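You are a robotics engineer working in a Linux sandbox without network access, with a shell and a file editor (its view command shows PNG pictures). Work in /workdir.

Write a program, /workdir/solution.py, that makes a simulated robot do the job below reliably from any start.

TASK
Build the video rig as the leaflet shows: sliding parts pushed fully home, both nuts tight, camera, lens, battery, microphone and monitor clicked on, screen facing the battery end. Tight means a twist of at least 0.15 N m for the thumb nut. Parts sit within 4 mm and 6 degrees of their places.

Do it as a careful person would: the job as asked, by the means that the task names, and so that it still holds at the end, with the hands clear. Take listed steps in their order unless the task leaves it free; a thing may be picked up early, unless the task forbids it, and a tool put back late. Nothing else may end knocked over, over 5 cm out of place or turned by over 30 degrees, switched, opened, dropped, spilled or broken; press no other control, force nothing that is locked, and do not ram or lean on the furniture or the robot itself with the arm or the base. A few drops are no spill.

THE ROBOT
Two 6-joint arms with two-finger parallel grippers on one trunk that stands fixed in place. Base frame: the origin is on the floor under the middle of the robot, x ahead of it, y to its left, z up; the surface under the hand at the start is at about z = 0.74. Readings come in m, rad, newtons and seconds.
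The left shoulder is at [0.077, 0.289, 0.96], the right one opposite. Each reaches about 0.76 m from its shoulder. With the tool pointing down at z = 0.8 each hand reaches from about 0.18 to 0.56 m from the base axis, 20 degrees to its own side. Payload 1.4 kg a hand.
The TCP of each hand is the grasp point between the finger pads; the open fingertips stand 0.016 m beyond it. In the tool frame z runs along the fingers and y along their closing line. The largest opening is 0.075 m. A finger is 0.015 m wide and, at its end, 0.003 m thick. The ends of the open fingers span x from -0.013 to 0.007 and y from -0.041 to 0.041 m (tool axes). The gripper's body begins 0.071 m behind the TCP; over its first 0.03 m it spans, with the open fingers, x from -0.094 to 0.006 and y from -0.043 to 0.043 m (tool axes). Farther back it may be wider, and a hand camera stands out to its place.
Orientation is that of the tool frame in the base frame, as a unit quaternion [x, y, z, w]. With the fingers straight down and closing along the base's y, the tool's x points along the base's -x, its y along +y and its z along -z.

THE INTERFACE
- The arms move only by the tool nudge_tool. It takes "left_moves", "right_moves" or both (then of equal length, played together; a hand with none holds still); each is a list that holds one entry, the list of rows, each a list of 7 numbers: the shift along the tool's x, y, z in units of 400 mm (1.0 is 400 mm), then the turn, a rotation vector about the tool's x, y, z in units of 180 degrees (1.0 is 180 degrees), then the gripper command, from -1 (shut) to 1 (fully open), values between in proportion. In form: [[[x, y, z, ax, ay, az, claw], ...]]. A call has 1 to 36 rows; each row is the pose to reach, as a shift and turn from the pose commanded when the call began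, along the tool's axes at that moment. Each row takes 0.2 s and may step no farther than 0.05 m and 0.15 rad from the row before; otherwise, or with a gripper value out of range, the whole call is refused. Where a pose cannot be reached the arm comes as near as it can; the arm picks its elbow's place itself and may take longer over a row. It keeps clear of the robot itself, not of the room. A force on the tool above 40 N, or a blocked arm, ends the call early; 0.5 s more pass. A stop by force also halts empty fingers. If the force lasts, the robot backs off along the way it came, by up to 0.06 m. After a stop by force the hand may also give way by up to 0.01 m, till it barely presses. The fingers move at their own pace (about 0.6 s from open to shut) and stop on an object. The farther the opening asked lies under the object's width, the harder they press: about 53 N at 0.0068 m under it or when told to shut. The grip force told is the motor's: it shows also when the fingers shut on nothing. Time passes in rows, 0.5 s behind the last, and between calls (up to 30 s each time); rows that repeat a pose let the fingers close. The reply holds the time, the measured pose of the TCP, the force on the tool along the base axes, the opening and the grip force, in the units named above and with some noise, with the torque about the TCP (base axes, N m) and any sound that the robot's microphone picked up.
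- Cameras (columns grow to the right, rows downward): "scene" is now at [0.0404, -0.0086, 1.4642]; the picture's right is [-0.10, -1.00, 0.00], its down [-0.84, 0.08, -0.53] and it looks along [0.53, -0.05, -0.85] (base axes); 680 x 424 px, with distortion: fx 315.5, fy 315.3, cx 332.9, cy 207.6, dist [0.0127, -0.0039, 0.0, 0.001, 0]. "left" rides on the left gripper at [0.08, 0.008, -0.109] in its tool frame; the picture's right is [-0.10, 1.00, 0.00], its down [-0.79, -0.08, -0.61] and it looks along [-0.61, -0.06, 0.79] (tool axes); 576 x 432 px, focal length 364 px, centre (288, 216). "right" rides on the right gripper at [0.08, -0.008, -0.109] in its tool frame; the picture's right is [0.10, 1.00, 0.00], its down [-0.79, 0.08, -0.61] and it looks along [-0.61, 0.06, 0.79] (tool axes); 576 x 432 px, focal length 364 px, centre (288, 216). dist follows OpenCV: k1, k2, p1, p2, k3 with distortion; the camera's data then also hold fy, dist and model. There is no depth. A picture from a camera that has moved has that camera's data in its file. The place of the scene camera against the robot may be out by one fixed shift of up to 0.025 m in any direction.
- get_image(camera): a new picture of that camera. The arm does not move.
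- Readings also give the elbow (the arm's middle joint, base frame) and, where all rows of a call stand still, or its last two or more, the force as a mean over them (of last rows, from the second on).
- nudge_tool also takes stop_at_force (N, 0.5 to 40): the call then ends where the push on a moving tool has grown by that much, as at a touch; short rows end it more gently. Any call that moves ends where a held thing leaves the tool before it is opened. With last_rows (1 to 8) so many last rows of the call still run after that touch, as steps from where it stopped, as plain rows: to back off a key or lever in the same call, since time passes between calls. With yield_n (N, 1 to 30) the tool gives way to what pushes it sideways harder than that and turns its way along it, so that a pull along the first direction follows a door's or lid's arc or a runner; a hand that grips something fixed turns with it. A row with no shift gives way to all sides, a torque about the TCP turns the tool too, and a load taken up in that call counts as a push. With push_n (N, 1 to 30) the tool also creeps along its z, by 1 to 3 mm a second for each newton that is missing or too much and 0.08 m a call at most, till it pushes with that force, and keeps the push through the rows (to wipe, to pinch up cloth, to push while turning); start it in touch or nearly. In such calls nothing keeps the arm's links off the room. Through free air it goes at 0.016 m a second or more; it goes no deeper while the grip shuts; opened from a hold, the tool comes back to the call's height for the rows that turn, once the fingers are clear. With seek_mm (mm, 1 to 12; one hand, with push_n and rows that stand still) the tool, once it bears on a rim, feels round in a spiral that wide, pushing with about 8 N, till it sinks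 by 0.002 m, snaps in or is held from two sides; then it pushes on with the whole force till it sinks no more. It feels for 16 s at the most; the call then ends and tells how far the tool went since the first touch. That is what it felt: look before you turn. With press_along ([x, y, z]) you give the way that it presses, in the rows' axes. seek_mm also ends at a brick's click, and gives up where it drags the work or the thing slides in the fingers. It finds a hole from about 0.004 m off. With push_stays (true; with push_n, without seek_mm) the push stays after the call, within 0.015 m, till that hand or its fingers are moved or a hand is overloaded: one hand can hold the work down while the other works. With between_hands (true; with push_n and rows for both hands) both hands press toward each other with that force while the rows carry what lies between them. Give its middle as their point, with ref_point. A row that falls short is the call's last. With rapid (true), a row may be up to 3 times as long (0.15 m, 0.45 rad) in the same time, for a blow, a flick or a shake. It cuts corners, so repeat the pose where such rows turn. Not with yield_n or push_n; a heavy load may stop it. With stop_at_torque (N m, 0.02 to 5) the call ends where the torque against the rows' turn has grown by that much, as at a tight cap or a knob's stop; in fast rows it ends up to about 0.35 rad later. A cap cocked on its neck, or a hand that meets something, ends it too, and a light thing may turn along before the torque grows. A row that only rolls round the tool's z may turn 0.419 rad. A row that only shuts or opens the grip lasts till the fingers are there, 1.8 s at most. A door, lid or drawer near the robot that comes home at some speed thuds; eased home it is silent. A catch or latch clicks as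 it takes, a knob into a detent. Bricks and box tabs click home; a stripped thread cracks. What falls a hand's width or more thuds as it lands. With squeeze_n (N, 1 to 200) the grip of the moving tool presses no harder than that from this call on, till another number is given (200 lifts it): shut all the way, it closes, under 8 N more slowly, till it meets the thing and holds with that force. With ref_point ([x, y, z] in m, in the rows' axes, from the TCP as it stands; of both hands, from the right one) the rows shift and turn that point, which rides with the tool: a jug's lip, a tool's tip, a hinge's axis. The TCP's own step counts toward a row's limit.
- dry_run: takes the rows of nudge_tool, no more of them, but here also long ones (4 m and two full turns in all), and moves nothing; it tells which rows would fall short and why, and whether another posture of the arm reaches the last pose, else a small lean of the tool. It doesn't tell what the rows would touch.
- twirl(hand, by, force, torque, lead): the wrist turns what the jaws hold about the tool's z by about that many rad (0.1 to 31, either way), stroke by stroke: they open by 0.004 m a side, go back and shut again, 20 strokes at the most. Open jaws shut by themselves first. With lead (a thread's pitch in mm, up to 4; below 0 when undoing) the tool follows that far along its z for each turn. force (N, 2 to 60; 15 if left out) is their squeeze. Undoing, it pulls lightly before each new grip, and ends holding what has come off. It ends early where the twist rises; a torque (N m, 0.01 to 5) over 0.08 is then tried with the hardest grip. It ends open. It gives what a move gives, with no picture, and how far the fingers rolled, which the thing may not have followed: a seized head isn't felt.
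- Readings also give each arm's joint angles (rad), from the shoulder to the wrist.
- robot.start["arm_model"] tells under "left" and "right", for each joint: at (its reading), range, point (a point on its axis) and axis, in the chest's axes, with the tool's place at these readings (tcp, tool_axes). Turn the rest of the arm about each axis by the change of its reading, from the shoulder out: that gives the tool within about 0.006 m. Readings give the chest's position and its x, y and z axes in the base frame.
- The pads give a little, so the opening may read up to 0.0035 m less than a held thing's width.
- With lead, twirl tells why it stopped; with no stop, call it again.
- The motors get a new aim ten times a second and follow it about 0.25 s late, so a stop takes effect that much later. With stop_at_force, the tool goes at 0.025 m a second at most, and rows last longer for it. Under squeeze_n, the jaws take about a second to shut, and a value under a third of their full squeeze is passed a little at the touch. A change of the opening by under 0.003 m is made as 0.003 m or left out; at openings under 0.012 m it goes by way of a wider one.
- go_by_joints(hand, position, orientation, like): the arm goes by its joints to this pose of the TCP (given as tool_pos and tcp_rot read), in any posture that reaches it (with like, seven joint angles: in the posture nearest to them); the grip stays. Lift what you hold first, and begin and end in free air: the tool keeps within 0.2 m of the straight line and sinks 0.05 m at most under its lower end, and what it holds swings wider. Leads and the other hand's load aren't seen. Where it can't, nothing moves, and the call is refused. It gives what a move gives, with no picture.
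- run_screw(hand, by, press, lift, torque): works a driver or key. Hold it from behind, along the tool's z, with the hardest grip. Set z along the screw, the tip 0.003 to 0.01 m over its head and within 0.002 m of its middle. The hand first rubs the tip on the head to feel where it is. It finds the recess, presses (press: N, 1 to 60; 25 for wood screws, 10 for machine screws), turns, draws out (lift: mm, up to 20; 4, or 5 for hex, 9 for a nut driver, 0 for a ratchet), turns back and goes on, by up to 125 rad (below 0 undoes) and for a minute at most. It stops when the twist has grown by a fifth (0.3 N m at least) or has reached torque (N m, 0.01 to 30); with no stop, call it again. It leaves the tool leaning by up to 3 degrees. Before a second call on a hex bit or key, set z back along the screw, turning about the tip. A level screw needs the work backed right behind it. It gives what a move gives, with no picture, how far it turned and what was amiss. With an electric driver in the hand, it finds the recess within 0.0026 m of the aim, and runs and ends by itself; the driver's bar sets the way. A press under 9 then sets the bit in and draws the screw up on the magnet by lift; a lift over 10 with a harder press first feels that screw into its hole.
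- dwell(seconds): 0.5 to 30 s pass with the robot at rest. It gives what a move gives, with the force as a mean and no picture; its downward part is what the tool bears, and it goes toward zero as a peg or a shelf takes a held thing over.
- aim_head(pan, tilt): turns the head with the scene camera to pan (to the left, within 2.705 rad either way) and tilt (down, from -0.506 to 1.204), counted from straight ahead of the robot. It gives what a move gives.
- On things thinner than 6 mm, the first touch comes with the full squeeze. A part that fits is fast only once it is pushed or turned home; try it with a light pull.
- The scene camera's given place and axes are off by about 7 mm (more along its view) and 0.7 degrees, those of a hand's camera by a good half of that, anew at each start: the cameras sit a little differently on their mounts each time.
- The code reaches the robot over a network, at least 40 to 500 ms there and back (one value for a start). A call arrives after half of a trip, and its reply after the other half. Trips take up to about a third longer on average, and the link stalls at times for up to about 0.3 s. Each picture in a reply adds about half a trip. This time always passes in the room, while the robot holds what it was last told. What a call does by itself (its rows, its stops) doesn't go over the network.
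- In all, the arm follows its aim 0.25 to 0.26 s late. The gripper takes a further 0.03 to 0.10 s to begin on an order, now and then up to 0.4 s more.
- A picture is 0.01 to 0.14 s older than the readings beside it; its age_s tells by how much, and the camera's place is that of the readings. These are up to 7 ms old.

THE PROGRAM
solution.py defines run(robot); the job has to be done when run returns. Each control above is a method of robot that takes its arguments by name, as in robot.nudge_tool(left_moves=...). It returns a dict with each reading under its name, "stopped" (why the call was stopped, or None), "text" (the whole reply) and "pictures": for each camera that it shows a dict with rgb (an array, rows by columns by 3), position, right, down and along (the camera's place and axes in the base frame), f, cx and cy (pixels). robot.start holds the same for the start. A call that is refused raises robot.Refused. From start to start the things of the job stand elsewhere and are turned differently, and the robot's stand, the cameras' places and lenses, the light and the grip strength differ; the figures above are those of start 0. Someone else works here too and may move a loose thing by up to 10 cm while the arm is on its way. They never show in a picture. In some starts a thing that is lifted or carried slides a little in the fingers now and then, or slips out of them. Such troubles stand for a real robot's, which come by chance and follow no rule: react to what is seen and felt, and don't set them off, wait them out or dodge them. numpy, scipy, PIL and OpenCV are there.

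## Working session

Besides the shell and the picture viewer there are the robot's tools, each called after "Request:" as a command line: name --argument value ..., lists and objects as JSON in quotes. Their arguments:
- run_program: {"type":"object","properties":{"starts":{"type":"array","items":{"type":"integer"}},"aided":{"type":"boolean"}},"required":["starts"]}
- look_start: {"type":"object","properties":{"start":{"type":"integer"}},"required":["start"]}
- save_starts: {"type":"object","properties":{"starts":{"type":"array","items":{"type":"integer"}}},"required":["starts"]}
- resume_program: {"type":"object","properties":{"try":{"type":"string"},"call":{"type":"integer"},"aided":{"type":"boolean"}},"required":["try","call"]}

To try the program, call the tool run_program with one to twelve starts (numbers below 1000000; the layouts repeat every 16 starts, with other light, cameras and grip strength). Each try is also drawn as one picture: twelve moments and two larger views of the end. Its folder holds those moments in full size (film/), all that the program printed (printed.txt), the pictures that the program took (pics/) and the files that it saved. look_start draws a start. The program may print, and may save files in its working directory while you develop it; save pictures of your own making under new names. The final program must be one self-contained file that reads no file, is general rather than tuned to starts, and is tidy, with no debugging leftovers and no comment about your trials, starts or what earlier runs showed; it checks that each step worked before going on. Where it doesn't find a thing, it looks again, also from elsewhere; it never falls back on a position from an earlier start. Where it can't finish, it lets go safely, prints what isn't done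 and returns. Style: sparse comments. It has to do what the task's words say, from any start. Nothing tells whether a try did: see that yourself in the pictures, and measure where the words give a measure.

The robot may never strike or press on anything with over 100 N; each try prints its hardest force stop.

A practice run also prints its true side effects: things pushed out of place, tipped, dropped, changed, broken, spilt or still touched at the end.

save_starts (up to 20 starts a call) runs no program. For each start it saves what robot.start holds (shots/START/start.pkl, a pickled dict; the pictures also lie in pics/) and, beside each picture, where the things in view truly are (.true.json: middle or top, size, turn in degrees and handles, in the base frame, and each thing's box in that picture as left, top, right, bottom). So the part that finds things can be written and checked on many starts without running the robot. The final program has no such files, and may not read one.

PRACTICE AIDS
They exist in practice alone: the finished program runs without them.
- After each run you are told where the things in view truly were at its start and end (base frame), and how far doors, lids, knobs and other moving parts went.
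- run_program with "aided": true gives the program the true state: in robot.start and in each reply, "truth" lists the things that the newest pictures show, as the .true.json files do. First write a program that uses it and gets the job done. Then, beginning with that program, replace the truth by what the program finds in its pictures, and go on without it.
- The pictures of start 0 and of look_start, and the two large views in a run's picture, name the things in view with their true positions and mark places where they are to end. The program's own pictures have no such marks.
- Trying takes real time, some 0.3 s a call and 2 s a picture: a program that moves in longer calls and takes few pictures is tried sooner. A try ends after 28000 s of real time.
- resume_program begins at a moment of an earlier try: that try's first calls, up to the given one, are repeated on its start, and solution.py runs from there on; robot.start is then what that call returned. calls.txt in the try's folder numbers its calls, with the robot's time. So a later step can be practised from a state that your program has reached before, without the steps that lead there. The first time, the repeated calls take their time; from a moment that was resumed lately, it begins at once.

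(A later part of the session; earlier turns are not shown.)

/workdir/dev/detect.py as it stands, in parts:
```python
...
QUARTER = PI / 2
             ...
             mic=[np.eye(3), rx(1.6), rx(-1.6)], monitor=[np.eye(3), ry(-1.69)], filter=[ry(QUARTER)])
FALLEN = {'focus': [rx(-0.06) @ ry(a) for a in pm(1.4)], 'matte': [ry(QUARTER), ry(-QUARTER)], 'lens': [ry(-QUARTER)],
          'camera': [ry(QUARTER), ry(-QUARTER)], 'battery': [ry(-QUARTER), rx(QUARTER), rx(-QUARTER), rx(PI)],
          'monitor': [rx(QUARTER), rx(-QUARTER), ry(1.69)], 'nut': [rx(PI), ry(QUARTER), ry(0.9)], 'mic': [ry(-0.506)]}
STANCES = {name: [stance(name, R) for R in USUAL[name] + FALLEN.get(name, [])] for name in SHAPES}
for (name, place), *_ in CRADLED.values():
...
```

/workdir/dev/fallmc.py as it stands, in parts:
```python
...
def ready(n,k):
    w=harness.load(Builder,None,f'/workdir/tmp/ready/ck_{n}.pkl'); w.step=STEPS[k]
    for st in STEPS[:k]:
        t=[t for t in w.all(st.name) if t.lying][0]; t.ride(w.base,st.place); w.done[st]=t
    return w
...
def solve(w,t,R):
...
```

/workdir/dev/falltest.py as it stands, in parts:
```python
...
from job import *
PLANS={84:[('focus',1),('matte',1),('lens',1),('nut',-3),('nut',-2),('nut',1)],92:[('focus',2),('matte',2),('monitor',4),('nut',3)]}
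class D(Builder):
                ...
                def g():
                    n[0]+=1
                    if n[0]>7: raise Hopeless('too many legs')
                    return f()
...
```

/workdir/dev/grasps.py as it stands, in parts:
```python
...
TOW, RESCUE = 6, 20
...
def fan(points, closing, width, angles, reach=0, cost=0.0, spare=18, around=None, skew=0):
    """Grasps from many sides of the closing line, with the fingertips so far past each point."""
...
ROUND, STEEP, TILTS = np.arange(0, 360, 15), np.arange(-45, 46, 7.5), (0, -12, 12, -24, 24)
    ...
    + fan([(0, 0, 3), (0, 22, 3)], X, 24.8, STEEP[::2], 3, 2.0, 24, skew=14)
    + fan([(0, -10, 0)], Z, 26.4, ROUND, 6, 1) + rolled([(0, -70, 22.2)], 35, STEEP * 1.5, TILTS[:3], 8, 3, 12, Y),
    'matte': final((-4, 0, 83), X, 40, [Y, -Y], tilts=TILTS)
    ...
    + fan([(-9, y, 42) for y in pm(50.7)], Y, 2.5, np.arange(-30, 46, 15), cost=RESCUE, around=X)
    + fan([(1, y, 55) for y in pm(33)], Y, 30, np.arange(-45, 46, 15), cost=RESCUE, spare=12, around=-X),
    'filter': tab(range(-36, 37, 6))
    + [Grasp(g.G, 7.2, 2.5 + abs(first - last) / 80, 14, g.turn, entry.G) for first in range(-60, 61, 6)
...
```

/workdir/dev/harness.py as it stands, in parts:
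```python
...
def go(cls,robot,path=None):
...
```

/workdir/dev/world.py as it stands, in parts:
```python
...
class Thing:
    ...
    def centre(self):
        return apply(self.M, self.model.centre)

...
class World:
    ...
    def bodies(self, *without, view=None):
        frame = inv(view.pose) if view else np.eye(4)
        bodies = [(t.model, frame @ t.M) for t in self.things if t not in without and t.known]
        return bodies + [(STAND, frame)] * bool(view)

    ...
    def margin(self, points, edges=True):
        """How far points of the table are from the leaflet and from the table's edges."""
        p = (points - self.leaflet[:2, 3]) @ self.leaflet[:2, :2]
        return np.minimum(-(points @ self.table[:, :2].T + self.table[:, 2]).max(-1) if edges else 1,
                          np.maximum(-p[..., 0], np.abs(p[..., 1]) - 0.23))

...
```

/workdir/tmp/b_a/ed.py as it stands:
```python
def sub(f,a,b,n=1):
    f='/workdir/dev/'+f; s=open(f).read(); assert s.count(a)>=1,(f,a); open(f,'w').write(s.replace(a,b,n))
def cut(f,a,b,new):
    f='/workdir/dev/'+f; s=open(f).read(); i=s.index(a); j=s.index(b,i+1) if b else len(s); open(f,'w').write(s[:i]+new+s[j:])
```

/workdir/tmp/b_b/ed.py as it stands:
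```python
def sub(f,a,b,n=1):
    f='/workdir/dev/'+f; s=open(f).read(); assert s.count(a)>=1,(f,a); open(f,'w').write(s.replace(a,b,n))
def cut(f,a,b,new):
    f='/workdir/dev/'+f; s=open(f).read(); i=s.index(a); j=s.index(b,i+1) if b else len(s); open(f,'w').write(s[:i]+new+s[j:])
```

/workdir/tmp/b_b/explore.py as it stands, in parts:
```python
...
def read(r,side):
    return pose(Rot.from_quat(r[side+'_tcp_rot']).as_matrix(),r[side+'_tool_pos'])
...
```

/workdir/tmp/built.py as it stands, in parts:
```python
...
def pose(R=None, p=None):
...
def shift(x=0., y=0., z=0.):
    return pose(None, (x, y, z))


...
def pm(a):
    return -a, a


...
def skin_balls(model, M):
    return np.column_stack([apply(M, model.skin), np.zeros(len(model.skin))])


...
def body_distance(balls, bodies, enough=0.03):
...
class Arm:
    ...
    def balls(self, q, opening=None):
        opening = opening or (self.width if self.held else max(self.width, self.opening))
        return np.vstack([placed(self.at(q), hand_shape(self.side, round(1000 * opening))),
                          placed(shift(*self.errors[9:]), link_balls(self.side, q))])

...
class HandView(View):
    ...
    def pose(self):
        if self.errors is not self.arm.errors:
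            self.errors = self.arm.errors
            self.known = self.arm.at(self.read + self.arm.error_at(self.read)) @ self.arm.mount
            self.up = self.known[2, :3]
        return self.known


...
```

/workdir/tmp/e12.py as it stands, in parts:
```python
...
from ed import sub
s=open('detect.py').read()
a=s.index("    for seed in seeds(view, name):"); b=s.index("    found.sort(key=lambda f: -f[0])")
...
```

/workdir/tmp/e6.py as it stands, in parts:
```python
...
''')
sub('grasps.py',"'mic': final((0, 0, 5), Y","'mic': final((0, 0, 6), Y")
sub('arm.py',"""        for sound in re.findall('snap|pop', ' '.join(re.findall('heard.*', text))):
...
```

```bash
cd /workdir/runs; grep -v "ov[0-9]\|perch\|ck \|DONE\|TEXT" 057_start84/log.txt | cut -c1-150
```

```text
38 site 3.7 7.0 [378.  84. -85.] [380. -20. -90.] ['battery']
38 focus left -108.2 [356.6 295.5 753. ] 0
42   see focus 0.66 1.00 [-1.6 -1.2 -2.   7.8  7.  -2.9] []
45   grip focus 24.7 24.8 [ 0.1 -0.1  0.7]
47   hold focus 0.65/0.84 0.64/0.84 0.66/0.85 148 [-0.5  0.2 -0.2  5.6  2.1  5.7]
49   hold focus 0.64/0.83 0.65/0.83 0.64/0.83 144 [-0.5  0.3  0.   4.8  3.   4. ]
52   down [-0.9  0.9 -0.6 -0.6  3.8 -1.1]
56   see focus 0.65 1.00 [ 0.7  0.9  0.1  9.2  5.9 -0.3] []
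56 NOW [ 0.  0. 10.]
56 focus left -167.2 [461.5 354.3 757. ] 45
59   see focus 0.63 0.64 [-2.7  2.3 -0.4  7.5 13.4  2.5] []
65   grip focus 0.0 35.0 [-0.4  4.7 -0.9]
68 TROUBLE the grip on the focus failed
69 focus left -165.7 [461.5 354.3 757. ] 45
72   see focus 0.06 0.59 [-13.7   5.6  -4.  -14.2 -24.3 -97.3] []
72 TROUBLE the focus is not where it was
79   found focus [351.6 287.7 761.5] was [369.3 291.1 774.8] [ 1.  -0.1  0.2]
79   tumbled 2.34 7
79 LAID focus 1
86   found focus [352.7 292.1 761.5] was [351.8 288.2 761.5] [ 1.  -0.1  0.2]
86   tumbled 2.11 13
86 focus left 4.4 [434.5 326.6 753. ] 36
89   see focus 0.52 0.66 [ -4.2   6.4  12.4  20.6 100.7 -48.4] []
91   see focus 0.51 0.68 [ -4.9   7.2  13.5  12.9 105.3 -54.2] []
95   grip focus 31.9 35.0 [ 0.2 -0.6 -0.5]
97   hold focus 0.65/0.91 0.66/0.92 0.66/0.92 434 [ -0.7   0.1   0.9 -16.   -8.5 -16.1]
99   hold focus 0.67/0.91 0.68/0.91 0.68/0.91 433 [ -1.2   0.    1.5 -26.   -2.3 -22.1]
102   down [  1.6  -1.   -2.3 -10.8 -15.5   2.6]
106   see focus 0.61 0.66 [ 0.9 -1.5 -1.  -3.5  3.4 -7.6] []
106 NOW [ 0.  0. 10.]
106 RIGHTED focus 1
106 matte left -54.9 [372.8 597.2 753. ] 0
109   see matte 0.81 1.00 [-2.  -1.5  2.  -9.3 16.6 -5.1] [-0.112]
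112   grip matte 39.4 40.0 [ 0.4 -0.8  1. ]
114   hold matte 0.70/0.96 0.70/0.96 0.70/0.96 435 [-0.5  0.2  0.4  8.6  2.9  2.4]
116   hold matte 0.72/0.96 0.72/0.96 0.72/0.96 436 [-0.5  0.1  0.5  7.4  2.6  2. ]
119   down [-0.6  0.2 -0.6 -2.5  2.1 -1.5]
123   see matte 0.77 1.00 [ 0.9 -1.   0.6 -4.  12.4 -1.1] [-0.102]
123 NOW [ 0.  0. 10.]
123 matte left -94.7 [ 471.6 -210.   756. ] 45
126   see matte 0.69 0.99 [ -5.1  -4.    0.2 -13.9  12.7   4.1] [-0.15]
131   grip matte 2.4 2.5 [ 0.9 -0.5 -0.3]
133   hold matte 0.80/0.99 0.80/0.99 0.80/0.99 533 [ 0.2  0.2 -0.7  8.9  3.4  3.7]
136   hold matte 0.70/0.99 0.71/0.99 0.71/0.99 528 [ 0.4  0.1 -1.9  7.6 -3.9 -0.2]
139   down [-3.   1.6  1.5  2.8 -6.3  6.2]
143   see matte 0.62 0.98 [-6.   2.7  0.7 11.8 -5.2 21.2] [0.054]
143 NOW [-10.   0.   0.]
143 LAID matte 1
150   found matte [ 432.1 -199.4  760. ] was [ 428.1 -212.4  760. ] [-1.  0.  0.]
150   tumbled 2.51 38
150 matte left 21.5 [317.2 257.2 753. ] 45
155   see matte 0.54 0.99 [-3.9  2.1  2.9 17.9 -5.1 19.6] [0.075]
158   grip matte 2.6 2.5 [0.3 0.  0.1]
160   hold matte 0.68/0.99 0.68/0.99 0.68/0.99 502 [-0.1  0.2  0.2  1.  -6.4  0.3]
163   hold matte 0.69/0.99 0.69/0.99 0.69/0.99 513 [-0.3  0.2  1.1  7.1  1.1  5.7]
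166   down [-2.6  0.6 -0.9 -7.6 11.   2.1]
170   see matte 0.66 0.99 [ -0.7  -0.8  -0.3 -15.8 -10.    8.9] [-0.147]
170 NOW [ 0.  0. 10.]
170 RIGHTED matte 1
170 lens left -113.9 [510.  271.6 764.2] 0
173   see lens 0.52 1.00 [ 3.  -1.5  5.5 -0.1 -9.6 -5.8] [-0.046]
175   see lens 0.54 1.00 [  1.2  -0.1   5.2   0.8 -12.   -7. ] [-0.045]
179   grip lens 47.0 48.4 [0.3 0.5 0.9]
181   hold lens 0.57/0.91 0.57/0.91 0.57/0.91 386 [-0.6  0.1 -0.1 -0.1 -4.3  4.2]
184   hold lens 0.52/0.90 0.52/0.91 0.52/0.91 387 [-0.5  0.1 -0.2 -0.  -8.6  4.2]
187   down [-1.6  1.3 -0.4  3.7  1.3 -1.4]
191   see lens 0.56 1.00 [  0.7  -2.6   1.6  -1.2 -19.1  -6. ] [-0.04]
191 NOW [ 0.  0. 10.]
191 lens left -173.9 [370. 600. 813.] 45
194   see lens 0.41 1.00 [ 1.1  2.5 -1.9  0.5 -3.   1.1] [-0.109]
198   grip lens 46.8 48.4 [-0.1  0.6  0.2]
200   hold lens 0.59/0.78 0.66/0.75 0.67/0.75 158 [ -0.1   0.1   0.3   3.  -12.8   3. ]
202   hold lens 0.69/0.94 0.71/0.94 0.71/0.94 157 [ -0.2   0.    0.    2.6 -15.7   2.6]
205   down [ 0.3 -0.5  1.7 -3.3 10.9  2.8]
209   see lens 0.60 1.00 [  1.7  -0.3   5.1   2.3 -22.3  -1.6] [-0.051]
209 NOW [10.  0.  0.]
209 LAID lens 1
216   found lens [372.9 597.2 781.4] was [375.1 590.8 781.4] [1. 0. 0.]
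216   tumbled 2.18 31
216 lens left 2.3 [408.7 517.4 786.9] 30
219   see lens 0.56 1.00 [ 3.   0.2 -0.4 21.7 -4.1 -6.6] [-0.018]
221   see lens 0.58 1.00 [  3.2  -0.2  -0.4 -17.5  -4.   -7.6] [-0.018]
224   grip lens 46.8 48.4 [ 0.8 -0.2  0.8]
226   hold lens 0.57/0.99 0.56/0.98 0.56/0.98 353 [-0.4  0.1 -0.4 -4.2 -2.9  2.4]
228   hold lens 0.65/0.95 0.65/0.95 0.64/0.95 354 [-1.1  0.   0.8 -3.  21.8  1.7]
231   down [ 1.1 -1.2  0.9 -8.3 -7.5  0.6]
235   see lens 0.60 1.00 [  2.8   0.3  -3.2   0.4 -22.7  12. ] [-0.018]
235 NOW [ 0.  0. 10.]
235 RIGHTED lens 1
235 nut right -168.9 [ 427.6 -295.8  745.2] 15
239   see nut 0.65 1.00 [ 3.   1.1  2.9  3.4 -6.9  9. ] []
239 TROUBLE the rod is not where it was
247   found rod [279.8 422.5 759.1] was [282.3 420.3 759.1] [0. 0. 1.]
247   tumbled 0.15 0
247 nut right -169.7 [ 423.7 -290.   745.2] 30
251   see nut 0.63 1.00 [ 2.5  0.9  4.6  5.  -8.   1.4] []
255   grip nut 20.2 22.0 [-0.7  0.3 -0.3]
257   hold nut 0.75/0.93 0.81/0.92 0.81/0.92 63 [-0.4 -0.4  1.1  1.4  3.6 -0.4]
259   hold nut 0.64/0.89 0.69/0.89 0.70/0.89 62 [-0.2 -0.4  0.9  1.4  0.3 -0.3]
262   down [  5.5  -0.7   2.2   3.7 -21.6  -0.8]
266   see nut 0.46 1.00 [   1.6    1.    -0.7 -112.8   25.2   88.1] []
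266 NOW [-7.8  0.   6.2]
266 LAID nut -3
266 nut right -115.7 [ 422.  -210.   750.4] 23
269   see nut 0.58 1.00 [-1.7 -0.  -0.3  3.4 13.6 -1.8] []
272   grip nut 19.2 22.0 [ 1.2 -0.1  0.4]
274   hold nut 0.60/0.83 0.63/0.83 0.63/0.82 71 [  0.2  -0.2   0.3   0.6 -13.7  -0.9]
276   hold nut 0.79/0.92 0.82/0.92 0.81/0.92 71 [  0.4  -0.2   0.1   0.5 -16.7  -0.2]
279   down [  1.1  -0.2   2.9   1.  -11.9  -3.4]
283   see nut 0.62 1.00 [-0.5 -0.6  0.3  2.4 -1.8 -0.3] []
283 NOW [-10.   0.   0.]
283 LAID nut -2
283 mic right -107.1 [ 447.8 -321.2  750.3] 34
286   see mic 0.58 0.83 [ -1.7   1.4   1.7  -2.3  -4.3 -12. ] []
289   grip mic 19.0 19.8 [ 0.5 -0.1  0.7]
291   hold mic 0.74/0.96 0.74/0.96 0.74/0.96 250 [-0.4 -0.2  0.1  8.2 -7.6 -3.3]
294   hold mic 0.77/0.87 0.77/0.87 0.77/0.87 250 [-0.3 -0.5  0.1 -0.7 -6.4  2.9]
297   down [ 1.   0.9 -3.1 13.3 -9.6  3.2]
301   see mic 0.52 0.88 [ 1.3  0.2 -2.2  9.  -0.2  8.5] []
301 NOW [-10.   0.   0.]
301 nut right -111.1 [ 240.  -147.2  758.6] 45
304   see nut 0.54 1.00 [-1.2  0.9  4.6 -3.1 -5.1  0.3] []
308   grip nut 19.2 22.0 [ 0.6  0.4 -0.8]
310   hold nut 0.46/0.87 0.43/0.87 0.45/0.88 76 [-0.2 -0.3  0.4 -0.8 -8.4 -1.2]
312   hold nut 0.49/0.90 0.53/0.90 0.55/0.91 76 [-0.4 -0.4  0.8  1.  -4.3  0.5]
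315   down [-1.5 -0.7 -0.9  2.8 -6.5 -0.7]
319   see nut 0.44 1.00 [-1.9  2.9 -0.5 -0.4  1.2 -0.1] []
319 NOW [  0.   0. -10.]
319 LAID nut 1
326   not found rod [279.9 422.6 759.1] was [279.9 422.6 759.1] [0. 0. 1.]
326   found nut [ 241.7 -151.   748. ] was [ 242.5 -153.2  748. ] [ 0.  0. -1.]
326   tumbled 2.17 12
326 nut right 5.1 [240.   42.4 755.3] 30
329   see nut 0.44 1.00 [-1.8 -1.  -1.3  0.9 -1.1  0.1] []
333   grip nut 20.4 22.0 [ 0.3 -0.5 -1. ]
335   hold nut 0.40/0.90 0.40/0.90 0.41/0.90 62 [-0.6 -0.4 -0.4 -0.2 -3.3 -0.5]
338   hold nut 0.34/0.87 0.35/0.88 0.31/0.81 62 [-0.7 -0.1 -0.4  0.8  1.9  0.4]
341   down [-4.8  0.7 -1.3 -1.6 -5.9  0.3]
345   see nut 0.15 1.00 [-1.8 11.8 -4.7 95.4 -0.3  3.8] []
345 TROUBLE the nut is not where it was
352   found nut [229.7  46.2 750.4] was [239.3  50.5 750.4] [-1.  0.  0.]
352   tumbled 1.61 6
352 nut left 2.3 [237.2 600.  742.3] 45
357   see nut 0.50 1.00 [-2.9 -2.8 -5.9  4.1  8.4 -0.4] []
359   see nut 0.49 1.00 [-2.7 -0.1 -3.9  4.1  8.2  0.2] []
363   grip nut 19.2 22.0 [ 0.5 -1.1 -0.9]
365   hold nut 0.53/0.85 0.54/0.85 0.56/0.84 49 [-0.3  0.3  0.2 -0.5 -0.1  0. ]
368   hold nut 0.75/0.85 0.80/0.83 0.82/0.82 48 [-0.7  0.3  0.7 -0.8  1.4 -0.3]
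371   down [-1.8 -1.6 -3.1 -3.8 19.5 -1.1]
375   see nut 0.76 1.00 [-3.7  0.5  0.1 -0.5  0.1  0.1] []
375 NOW [ 0.  0. 10.]
375 RIGHTED nut 1
```

```bash
cd /workdir/runs; grep -v "ov[0-9]\|perch\|ck \|DONE\|TEXT\| see " 057_start92/log.txt | cut -c1-150
```

```text
38 site 6.8 inf [ 494. -103.  -45.] [ 400.  -80. -100.] ['focus', 'matte', 'lens']
38 focus left -108.2 [334.5 463.4 753. ] 0
46   grip focus 24.6 24.8 [0.7 0.2 0. ]
48   hold focus 0.67/0.92 0.67/0.92 0.67/0.92 289 [-0.   0.1  0.4  1.5  5.9  5.8]
51   hold focus 0.65/0.93 0.65/0.93 0.65/0.93 288 [-0.   0.1  0.5  1.7  6.5  4.4]
54   down [-1.6  1.1  2.1  5.6  0.8  1.6]
58 NOW [ 0.  0. 10.]
58 focus left -167.1 [435.3 265.  757. ] 45
65   grip focus 32.0 35.0 [ 0.4 -1.2  0.2]
67   hold focus 0.63/0.93 0.63/0.93 0.63/0.93 402 [-0.2 -0.   0.7 -1.3  3.3 -8.2]
70   hold focus 0.63/0.93 0.63/0.94 0.63/0.94 401 [-0.2 -0.1  0.7 -1.9 -2.1 -6. ]
73   down [  1.5  -2.3   1.2  -7.  -10.2   1.3]
77 NOW [-9.8 -0.6  1.7]
77 LAID focus 2
83   found focus [406.9 268.3 761.5] was [405.9 271.2 761.5] [-1.  -0.1  0.2]
83   tumbled 2.36 10
83 focus left 4.4 [500.3 250.3 753. ] 36
92   grip focus 32.0 35.0 [-0.   1.4 -1.7]
94   hold focus 0.62/0.93 0.62/0.93 0.62/0.93 434 [-0.6  0.3  1.8 11.   1.1 -0.7]
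97   hold focus 0.65/0.92 0.66/0.92 0.66/0.92 433 [-0.9  0.   2.1 14.9 -2.9  8.2]
100   down [-2.4 -0.5  0.1 -1.6  8.   1.4]
104 NOW [ 0.  0. 10.]
104 RIGHTED focus 2
104 matte left -95.0 [324.1 411.6 764. ] 60
112   grip matte 31.2 30.0 [ 0.6 -0.5 -0.4]
114   hold matte 0.22/0.93 0.53/0.96 0.63/0.98 455 [  0.7  -0.2  -2.7   9.7 -21.4   5.7]
114   SLIP [  10.1   -0.6   -6.8   10.5 -131.2    9.1]
117   hold matte 0.72/0.97 0.72/0.97 0.72/0.97 461 [-0.6  0.6  1.2 18.  -2.8  7.8]
120   down [ 2.3 -1.2  0.7  3.8  0.5 10. ]
124 NOW [10.  0.  0.]
124 LAID matte 2
130   found matte [342.2 451.7 760. ] was [341.  451.9 760. ] [1. 0. 0.]
130   tumbled 3.27 36
130 matte left 21.5 [420. 476. 753.] 30
138 TROUBLE the hand does not get to the matte
139 matte left 23.0 [420. 476. 753.] 30
142 TROUBLE the matte is not where it was
149   found matte [336.2 428.4 760. ] was [341.9 452.6 760. ] [1. 0. 0.]
149   tumbled 3.02 42
149 matte left 21.7 [416.3 478.5 753. ] 30
157 TROUBLE the hand does not get to the matte
158 matte left 23.2 [416.3 478.5 753. ] 30
161 TROUBLE the matte is not where it was
161 GAVE UP matte 2 the matte is not where it was
162 monitor right 4.6 [ 466.3 -400.   756.6] 7
170   grip monitor 29.4 30.0 [ 0.1 -0.6  0.7]
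172   hold monitor 0.81/0.96 0.81/0.96 0.81/0.96 210 [ 1.  -0.   0.6 -2.6  0.3 13.5]
174   hold monitor 0.82/0.94 0.82/0.94 0.82/0.94 210 [ 1.  -0.   0.6 -3.1  0.6 13.7]
177   down [-1.5 -0.  -1.8  0.9 -6.  -0.3]
181 NOW [ 9.9  0.  -1.2]
181 monitor right 3.3 [ 451.4 -553.   782. ] 45
190   grip monitor 53.2 54.0 [-3.5  0.7 -1.8]
192   hold monitor 0.74/0.90 0.75/0.90 0.75/0.90 173 [ 0.8  0.1 -0.6 -1.3 -2.8  0.6]
195   hold monitor 0.75/0.63 0.76/0.64 0.77/0.65 179 [ 0.7 -0.  -1.  -7.   0.6 -1.2]
198   down [  3.1  -0.5  -1.2  -1.3  -0.9 -20.8]
202 NOW [  0. -10.   0.]
202 monitor right -51.3 [313.9  70.  782. ] 22
208   grip monitor 53.6 54.0 [-0.2  0.  -1. ]
210   hold monitor 0.80/0.96 0.80/0.96 0.80/0.96 242 [ 0.2 -0.2  0.1 12.5  5.4 -4.3]
212   hold monitor 0.80/0.97 0.80/0.97 0.80/0.97 242 [ 0.3 -0.2 -0.1 13.1  6.  -3.3]
215   down [-0.7 -3.2 -0.5  0.2  2.9  3.8]
219 NOW [  0. -10.   0.]
219 monitor right -110.8 [ 396.2 -516.2  756.6] 56
229   grip monitor 53.4 54.0 [1.2 0.  0.3]
231   hold monitor 0.78/0.96 0.78/0.96 0.77/0.96 198 [-0.5 -0.   0.5 -2.8  2.3 -1.5]
234   hold monitor 0.81/0.97 0.81/0.96 0.81/0.96 198 [-0.6  0.1  0.9 -2.1  3.4 -4. ]
237   down [ 0.3 -0.  -0.4 -5.5 -4.1 -8.7]
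241 NOW [-9.9  0.  -1.2]
241 LAID monitor 4
247   found monitor [ 423.6 -539.3  752.5] was [ 420.1 -540.2  752.5] [-1.   0.  -0.1]
247   tumbled 3.38 36
247 monitor right 5.3 [ 513.  -431.4  782. ] 34
254   grip monitor 53.4 54.0 [-0.  -1.3 -0.6]
256   hold monitor 0.81/0.97 0.81/0.97 0.80/0.97 191 [-1.7 -0.  -0.6  4.8 -3.3 -9.9]
259   hold monitor 0.70/0.95 0.59/0.95 0.71/0.95 191 [-1.6 -0.1 -0.9  5.  -2.1 -8.4]
262   down [-1.7 -0.1  1.2  4.6  1.8  7.3]
266 NOW [  0. -10.   0.]
266 monitor right 3.5 [ 420. -540.  740.] 45
274   grip monitor 15.4 16.0 [0.5 1.1 0.1]
276   hold monitor 0.48/0.84 0.59/0.81 0.64/0.84 93 [ 0.3 -0.4  1.7 -3.3 -5.8  1.3]
276   SLIP [ -2.3  -0.1   3.4  -1.7 -42.8   1.4]
278   hold monitor 0.49/0.65 0.50/0.66 0.51/0.71 104 [-1.4 -0.1 -0.8 -2.6 -8.5  1.4]
281   down [  0.5  -1.3   0.8 -13.6  -0.1  -1.1]
285 TROUBLE the monitor is not where it was
293   found monitor [ 446.6 -515.5  774. ] was [ 419.8 -541.   774. ] [0. 0. 1.]
293   tumbled 1.1 13
293 RIGHTED monitor 4
293 nut right -115.6 [ 480. -390.  740.] 0
299   grip nut 19.2 22.0 [0.6 1.  0.9]
301   hold nut 0.63/0.86 0.66/0.87 0.66/0.87 51 [ 0.8 -0.3 -0.2  0.2  4.   0.1]
303   hold nut 0.64/0.83 0.66/0.85 0.66/0.85 51 [ 0.9 -0.3 -0.4 -0.4  1.9  0.1]
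306   down [-0.1 -0.8 -2.5 -2.3 -0.4  0.3]
310 NOW [ 0.  0. 10.]
310 nut right -175.4 [ 282.4 -554.2  745.2] 30
316   grip nut 19.2 22.0 [-0.  -0.9  0. ]
318   hold nut 0.75/0.92 0.74/0.92 0.74/0.93 61 [ 0.7 -0.2  0.   1.5  3.8 -0.7]
320   hold nut 0.70/0.91 0.70/0.91 0.69/0.92 61 [ 0.9 -0.1 -0.1  0.3 -1.7  0. ]
323   down [-0.2  1.3  2.4  2.2 -5.9  1.6]
327 NOW [-7.8  0.   6.2]
327 LAID nut 3
333   found nut [ 283.5 -565.5  750.2] was [ 279.7 -565.   750.2] [-0.8  0.   0.6]
333   tumbled 1.4 8
333 nut right 1.4 [280.  70. 740.] 22
340   grip nut 19.2 22.0 [ 0.2 -0.2  0.4]
342   hold nut 0.66/0.92 0.69/0.92 0.69/0.92 63 [  1.4  -0.3   1.2  -1.  -23.3   0.9]
345   hold nut 0.81/0.91 0.83/0.91 0.83/0.91 63 [  1.   -0.3   1.7   0.4 -13.8   0.2]
348   down [-2.2 -0.5  3.1 -0.6  4.5 -2.7]
352 NOW [ 0.  0. 10.]
352 RIGHTED nut 3
```

```bash
cd /workdir/dev; export OMP_NUM_THREADS=1 OPENBLAS_NUM_THREADS=1; python - <<'E'
from ed import *
sub('detect.py',"""FALLEN = {'focus': [rx(-0.06) @ ry(a) for a in pm(1.4)], 'matte': [ry(QUARTER), ry(-QUARTER)], 'lens': [ry(-QUARTER)],
          'camera': [ry(QUARTER), ry(-QUARTER)], 'battery': [ry(-QUARTER), rx(QUARTER), rx(-QUARTER), rx(PI)],
          'monitor': [rx(QUARTER), rx(-QUARTER), ry(1.69)], 'nut': [rx(PI), ry(QUARTER), ry(0.9)], 'mic': [ry(-0.506)]}
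""","""FALLEN = {'focus': [rx(-0.06) @ ry(-1.4), rx(-0.06) @ ry(1.4), ry(-1.3), ry(1.3)], 'lens': [ry(-QUARTER)],
          'matte': [ry(QUARTER), ry(-QUARTER)], 'camera': [ry(QUARTER), ry(-QUARTER)], 'mic': [ry(-0.506)],
          'battery': [ry(-QUARTER), rx(QUARTER), rx(-QUARTER), rx(PI)], 'nut': [rx(PI), ry(QUARTER), ry(0.9)],
          'monitor': [rx(QUARTER), rx(-QUARTER), ry(1.69)]}
""")
sub('grasps.py',"STEEP * 1.5, TILTS[:3], 8, 3, 12, Y)","STEEP * 1.5, TILTS[:3], 8, 10, 12, Y)")
sub('grasps.py',"""    + fan([(1, y, 55) for y in pm(33)], Y, 30, np.arange(-45, 46, 15), cost=RESCUE, spare=12, around=-X),
""","""    + [g for g in fan([(16, y, 52) for y in pm(32.5)], Y, 31, (-45, -30, 0), 10, RESCUE, 12, -X)
       if not -0.9 < g.G[2, 0] < 0],
""")
sub('falltest.py',"92:[('focus',2),('matte',2),('monitor',4),('nut',3)]","92:[('matte',2)]")
E
cat > movemc.py <<'E'
# movemc.py layouts.. : parts moved by up to 10 cm after the room was made
from fallmc import *
import plantest
bad=n=0
for L in map(int,sys.argv[1:]):
    out=[]
    for k in (2,3,5,6,8,10,11,12):
      for i in range(2):
        R=np.random.default_rng([L,k,i]); w=ready(L,k); t=[t for t in w.all(w.step.name) if t.lying][0]
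        for x in w.things: x.stuck=False
        if t.visited: continue
        for _ in range(100):
            a=R.uniform(-PI,PI); c=shift(*t.centre[:2],0); M=shift(*R.uniform(.04,.1)*rz(a)[0])@c@pose(rz(R.uniform(-.5,.5)))@inv(c)@t.M; balls=skin_balls(t.model,M)
            if body_distance(balls,w.bodies(t))>0.008 and w.margin(balls[:,:2]).min()>0: break
        w.lay(t,M); c=t.centre; d=body_distance(balls,[(x.model,x.M) for x in w.things if not x.loose],.2); o=solve(w,t,R)
        if 'FAIL' in o: t.cramped=True; o='C'+solve(w,t,R)
        n+=1; bad+='FAIL' in o
        if 'C' in o: out.append(f'{t.name}#{i}:{o}({c[0]:.2f},{c[1]:.2f} d{d*1000:.0f})')
    print(L,*out,flush=True)
print(bad,'of',n)
E
cat > ../solution.py <<'E'
import sys; sys.path.insert(0,'/workdir/dev')
def run(robot):
    import harness,falltest
    harness.go(falltest.D,robot,'/workdir/runs/057_start92/ck_00laidmatte2.pkl')
E
grep "ck " ../runs/057_start92/log.txt; (python movemc.py $(seq 0 15) > ../tmp/mc1.txt 2>&1 &)
```

```text
0 [ck 00survey call 38]
0 [ck 00laidfocus2 call 77]
0 [ck 00laidmatte2 call 124]
0 [ck 00laidmonitor4 call 241]
0 [ck 00laidnut3 call 327]
```

Request:
resume_program --try "057_start92" --call 124 --aided true

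```text
start 92: the program ran to its end; ended at 411 s after 44 calls; force stops 0; side effects: none; picture: runs/058_start92/film.png
truly, at the start (base frame, m): rig base middle [0.492, -0.105, 0.769], turned -45.0 degrees; support rod middle [0.25, 0.216, 0.759], turned -174.0 degrees; support rod middle [0.3, 0.221, 0.759], turned -174.0 degrees; focus unit middle [0.435, 0.245, 0.774], turned -144.0 degrees; matte box middle [0.418, 0.092, 0.794], turned 165.0 degrees; filter frame middle [0.47, 0.384, 0.795], turned -66.0 degrees; top plate middle [0.519, -0.282, 0.749], turned 8.0 degrees; box camera middle [0.357, -0.334, 0.769], turned 99.0 degrees; camera lens middle [0.291, -0.031, 0.77], turned 154.0 degrees; rig battery middle [0.323, -0.477, 0.756], turned 174.0 degrees; thumb nut middle [0.25, -0.173, 0.748], turned -13.0 degrees; thumb nut middle [0.41, -0.449, 0.748], turned -156.0 degrees; camera microphone middle [0.538, -0.534, 0.755], turned 44.0 degrees; camera monitor middle [0.49, -0.385, 0.752], turned -111.0 degrees; lens rest middle [0.294, -0.028, 0.746], turned -115.0 degrees; rod rest middle [0.275, 0.218, 0.749], turned -84.0 degrees
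truly, at the end (base frame, m): rig base middle [0.492, -0.105, 0.769], turned -45.0 degrees; support rod middle [0.25, 0.216, 0.759], turned -174.0 degrees; support rod middle [0.3, 0.221, 0.759], turned -174.0 degrees; matte box middle [0.336, 0.446, 0.794], turned -90.0 degrees; filter frame middle [0.47, 0.384, 0.795], turned -66.0 degrees; top plate middle [0.519, -0.282, 0.749], turned 8.0 degrees; box camera middle [0.357, -0.334, 0.769], turned 99.0 degrees; camera lens middle [0.291, -0.031, 0.77], turned 154.0 degrees; rig battery middle [0.323, -0.477, 0.756], turned 174.0 degrees; thumb nut middle [0.41, -0.449, 0.748], turned -156.0 degrees; camera microphone middle [0.538, -0.534, 0.755], turned 44.0 degrees; camera monitor middle [0.49, -0.385, 0.752], turned -111.0 degrees; rod rest middle [0.275, 0.218, 0.749], turned -84.0 degrees; filter rest middle [0.47, 0.384, 0.755], turned -66.0 degrees
The matte has slid in the fingers.
righted matte 2
```

```bash
cd /workdir/runs; grep -v "ov[0-9]\|perch\|ck \|DONE\|TEXT" 058_start92/log.txt | cut -c1-150; cat ../tmp/mc1.txt; grep -H " found \(plate\|batt\|mic\|mon\|nut\|lens\|cam\|mat\|foc\|fil\|rod\|base\)" 04[359]_start*/log.txt | python -c "
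import sys,re,numpy as np
for l in sys.stdin:
    a=[np.array(x.split(),float) for x in re.findall(r'\[(.*?)\]',l)]; f=l.split(':')[0]; c=int(l.split(':')[1].split()[0])
    lost=any(c-12<=int(x.split()[0])<=c for x in open(f) if 'LOST' in x)
    if not lost and np.hypot(*(a[0]-a[1])[:2])>12: print(f[4:-8],c,l.split('found ')[1].split('[')[0],a[1][:2].round(),(a[0]-a[1])[:2].round())
"
```

```text
124 LAID matte 2
130   found matte [342.7 450.5 760. ] was [340.9 451.9 760. ] [1. 0. 0.]
130   tumbled 3.12 39
130 matte left 42.7 [449.4 450.6 764. ] 0
133   see matte 0.60 0.94 [ 1.9 -2.1  0.8  3.1 -9.4  6.4] [0.076]
136   grip matte 31.0 31.0 [ 0.7 -0.1  1.1]
138   hold matte 0.59/0.96 0.59/0.96 0.59/0.96 569 [ -0.3   0.    0.1   3.8   4.5 -12.2]
140   hold matte 0.52/0.94 0.52/0.94 0.52/0.94 569 [ -0.    0.1  -0.3   0.7   2.  -15.2]
143   down [ 0.6 -2.7  0.9 -1.2  5.2  5.9]
147   see matte 0.51 0.95 [ 1.4  0.4 -0.5  0.1 -4.2 -2.7] [0.004]
147 NOW [10.  0.  0.]
147 matte left 22.5 [340. 446. 753.] 45
151   see matte 0.63 0.99 [ 0.8  0.1 -1.3 -3.   9.6  1. ] [0.004]
155   grip matte 30.8 31.0 [0.4 0.1 0.1]
157   hold matte 0.21/0.95 0.22/0.97 0.19/0.97 648 [  1.5  -0.7  -1.    3.1  -8.4 -10.5]
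159   hold matte 0.18/0.99 0.43/0.99 0.26/0.94 650 [  1.5  -0.6  -0.9  -3.6   0.9 -10.3]
159   SLIP [  1.1   0.1   0.3  40.3  -1.9 -57.8]
162   down [ 1.  -0.7  1.6 -6.6  1.4 -3.8]
166   see matte 0.70 0.98 [ -0.7  -0.8   1.5 -11.6   9.4 -11.7] [-0.039]
166 NOW [ 0.  0. 10.]
166 RIGHTED matte 2
0
1
2 nut#0:Cr(0.51,-0.11 d13)
3 mic#1:CFAIL(0.71,-0.16 d200)
4 monitor#0:CFAIL(0.69,-0.20 d200)
5 mic#0:CFAIL(0.69,-0.26 d172)
6
7 mic#1:CFAIL(0.65,-0.04 d122)
8
9
10
11
12
13
14
15
4 of 212
start80 288 base  [503. -33.] [ 3. 42.]
start81 157 rod  [188. 260.] [-43.   3.]
start81 305 rod  [145. 264.] [39. -5.]
start81 666 battery  [ 360. -479.] [-60.  17.]
start81 1169 monitor  [ 294. -408.] [ 4. 26.]
start82 603 filter  [420. 445.] [29. -2.]
start83 670 nut  [460. 256.] [-46. -40.]
start84 730 nut  [225.  38.] [  8. -99.]
start85 464 plate  [ 477. -311.] [65. 54.]
start87 481 plate  [ 544. -204.] [-55. -25.]
start89 424 matte  [701. 372.] [23. -2.]
start91 49 focus  [482. 132.] [19. 66.]
start106 1023 monitor  [ 416. -466.] [-20. -47.]
start106 1048 monitor  [ 395. -395.] [26. 33.]
start94 922 mic  [ 417. -196.] [ -1. -82.]
start99 950 mic  [ 669. -130.] [ -7. -80.]
start113 648 battery  [ 412. -430.] [32. 49.]
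```

```bash
cd /workdir/dev && export OMP_NUM_THREADS=1 OPENBLAS_NUM_THREADS=1 && python make.py && wc /workdir/tmp/built.py && awk 'length>120 {print FILENAME": "FNR": "$0}' /workdir/tmp/built.py
```

```text
unused ['_', 'run']
twice {'AGREES', 'PAINT', 'CLASSES'}
undefined set()
3084 lines; over 120: 1
  3084  20174 155832 /workdir/tmp/built.py
/workdir/tmp/built.py: 1857:     + [g for s in (1, -1) for y in pm(16) + pm(25) for g in fan([(3 * s, y, 41)], Z, 54, STEEP * 1.5, 0, 0.3, 16, s * X)],
```

```bash
cd /workdir/dev && grep -n "for y in pm(16) + pm(25)" -B6 -A3 grasps.py
```

```text
91-    'mic': final((0, 0, 6), Y, 30, [X, -X], tilts=TILTS) + fan([(0, 0, 7)], X, 30, ROUND, 8, 0.2)
92-    + rolled([(26, 0, 36.3)], 19.8, ROUND, (-30, -15, 0, 15, 30), 5, 0.33)
93-    + rolled([(26, 0, 36.3)], 19.8, ROUND, (-30, -15, 0, 15, 30), 9, 0.2)
94-    + rolled([(-42, 0, 36.3)], 28.8, ROUND, (-34, 0, 34), 9, 1.5),
95-    'monitor': final((0, 0, 42), X, 16, [Y, -Y], tilts=TILTS) + fan([(0, 0, 41)], X, 16, ROUND, 2)
96-    + fan([(-6, 0, 5), (8, 0, 2)], Y, 30, ROUND, cost=0.3)
97:    + [g for s in (1, -1) for y in pm(16) + pm(25) for g in fan([(3 * s, y, 41)], Z, 54, STEEP * 1.5, 0, 0.3, 16, s * X)],
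98-    'nut': [g for R in TWELVE for g in final((0, 0, 5), R @ Y, 22, [R @ X], TWELVE)]
99-    + [g for R in TWELVE[:6] for g in fan([(0, 0, 10)], R @ Y, 22, ROUND, 6)]
100-    + [g for R in TWELVE[:6] for g in fan([(0, 0, 12)], R @ Y, 22, (-68, -53, 53, 68), 5, 0.5)]
```

```bash
cd /workdir/dev && export OMP_NUM_THREADS=1 OPENBLAS_NUM_THREADS=1 && python - <<'E'
from ed import *
sub('grasps.py',"    + [g for s in (1, -1) for y in pm(16) + pm(25) for g in fan([(3 * s, y, 41)], Z, 54, STEEP * 1.5, 0, 0.3, 16, s * X)],",
"    + [g for s in (1, -1) for y in pm(16) + pm(25)\n       for g in fan([(3 * s, y, 41)], Z, 54, STEEP * 1.5, 0, 0.3, 16, s * X)],")
E
python make.py && (timeout 500 python stub.py 3 1 0 2>&1 | tail -15)
```

```text
unused ['_', 'run']
twice {'PAINT', 'AGREES', 'CLASSES'}
undefined set()
3085 lines; over 120: 0
Trying again: the grip on the nut failed.
Trying again: the grip on the nut failed.
Trying again: the nut is not fast.
Trying again: the nut is not fast.
Trying again: the nut is not fast.
Trying again: the nut is not fast.
Trying again: the nut is not fast.
Trying again: the nut is not fast.
Trying again: the nut is not fast.
Trying again: the nut is not fast.
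Trying again: the nut is not fast.
Trying again: the nut is not fast.
STOPPED the nut is not fast
3 calls 3272 done 9 unsure [] 73
```

```bash
cd /workdir/dev && cat batch.sh; cat bsum.py | head -40; ls /workdir; ls /workdir/bak
```

```text
# batch.sh TAG numbers.. : sitetest on 2 cores in a copy of dev
export OMP_NUM_THREADS=1 OPENBLAS_NUM_THREADS=1; T=$1; shift; D=/workdir/tmp/b_$T; rm -rf $D; mkdir $D; cp /workdir/dev/*.py $D; cd $D; sed -i "s#sys.path.insert(0,'/workdir/dev')#pass#" *.py
echo $@ | xargs -n 4 -P 2 sh -c 'python sitetest.py "$@" > out_$1.txt 2>&1' _ ; cat out_*.txt > all.txt
import sys,glob,re
s=''.join(open(f).read() for f in sorted(glob.glob(f'/workdir/tmp/b_{sys.argv[1]}/out_*.txt')))
R=re.findall(r'(?m)^(\d+) (.*)\n    (.*)',s); legs=[]
for n,a,b in R:
    k=sum(len(re.sub(r'\[.*?\]|[^lr]','',x.split(':')[1])) for x in b.split() if ':' in x)+a.split('s ',1)[1].count('>'); legs.append((k,a.count(' D')))
    if 'FAIL' in a+b or re.search('NO(rod|matte)',b) or re.search(r':[lr\*\[\]a-z]{8,} ',b) or a.count(' D')>9 or len(sys.argv)>2: print(n,a,'\n   ',b)
import numpy as np
print(len(R),'runs; legs, drags',np.mean(legs,0).round(1),np.max(legs,0),'other',[l for l in s.split('\n') if 'Error' in l or re.match(r'\d+ FAIL',l)])
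bak
dev
pics
runs
shots
solution.py
start0
tmp
ctx10_start.tgz
dev040
dev042
dev044
dev048
dev049
dev055
solution045.py
solution049.py
solution055.py
```

```bash
cd /workdir && cp tmp/built.py solution.py && cp solution.py bak/solution059.py && mkdir -p bak/dev059 && cp dev/*.py bak/dev059/ && grep -c "dbg(" solution.py; python -c "import ast;ast.parse(open('/workdir/solution.py').read())"; df -h /workdir | tail -1
```

```text
0
/dev/vda        252G   16G   66G  20% /
```

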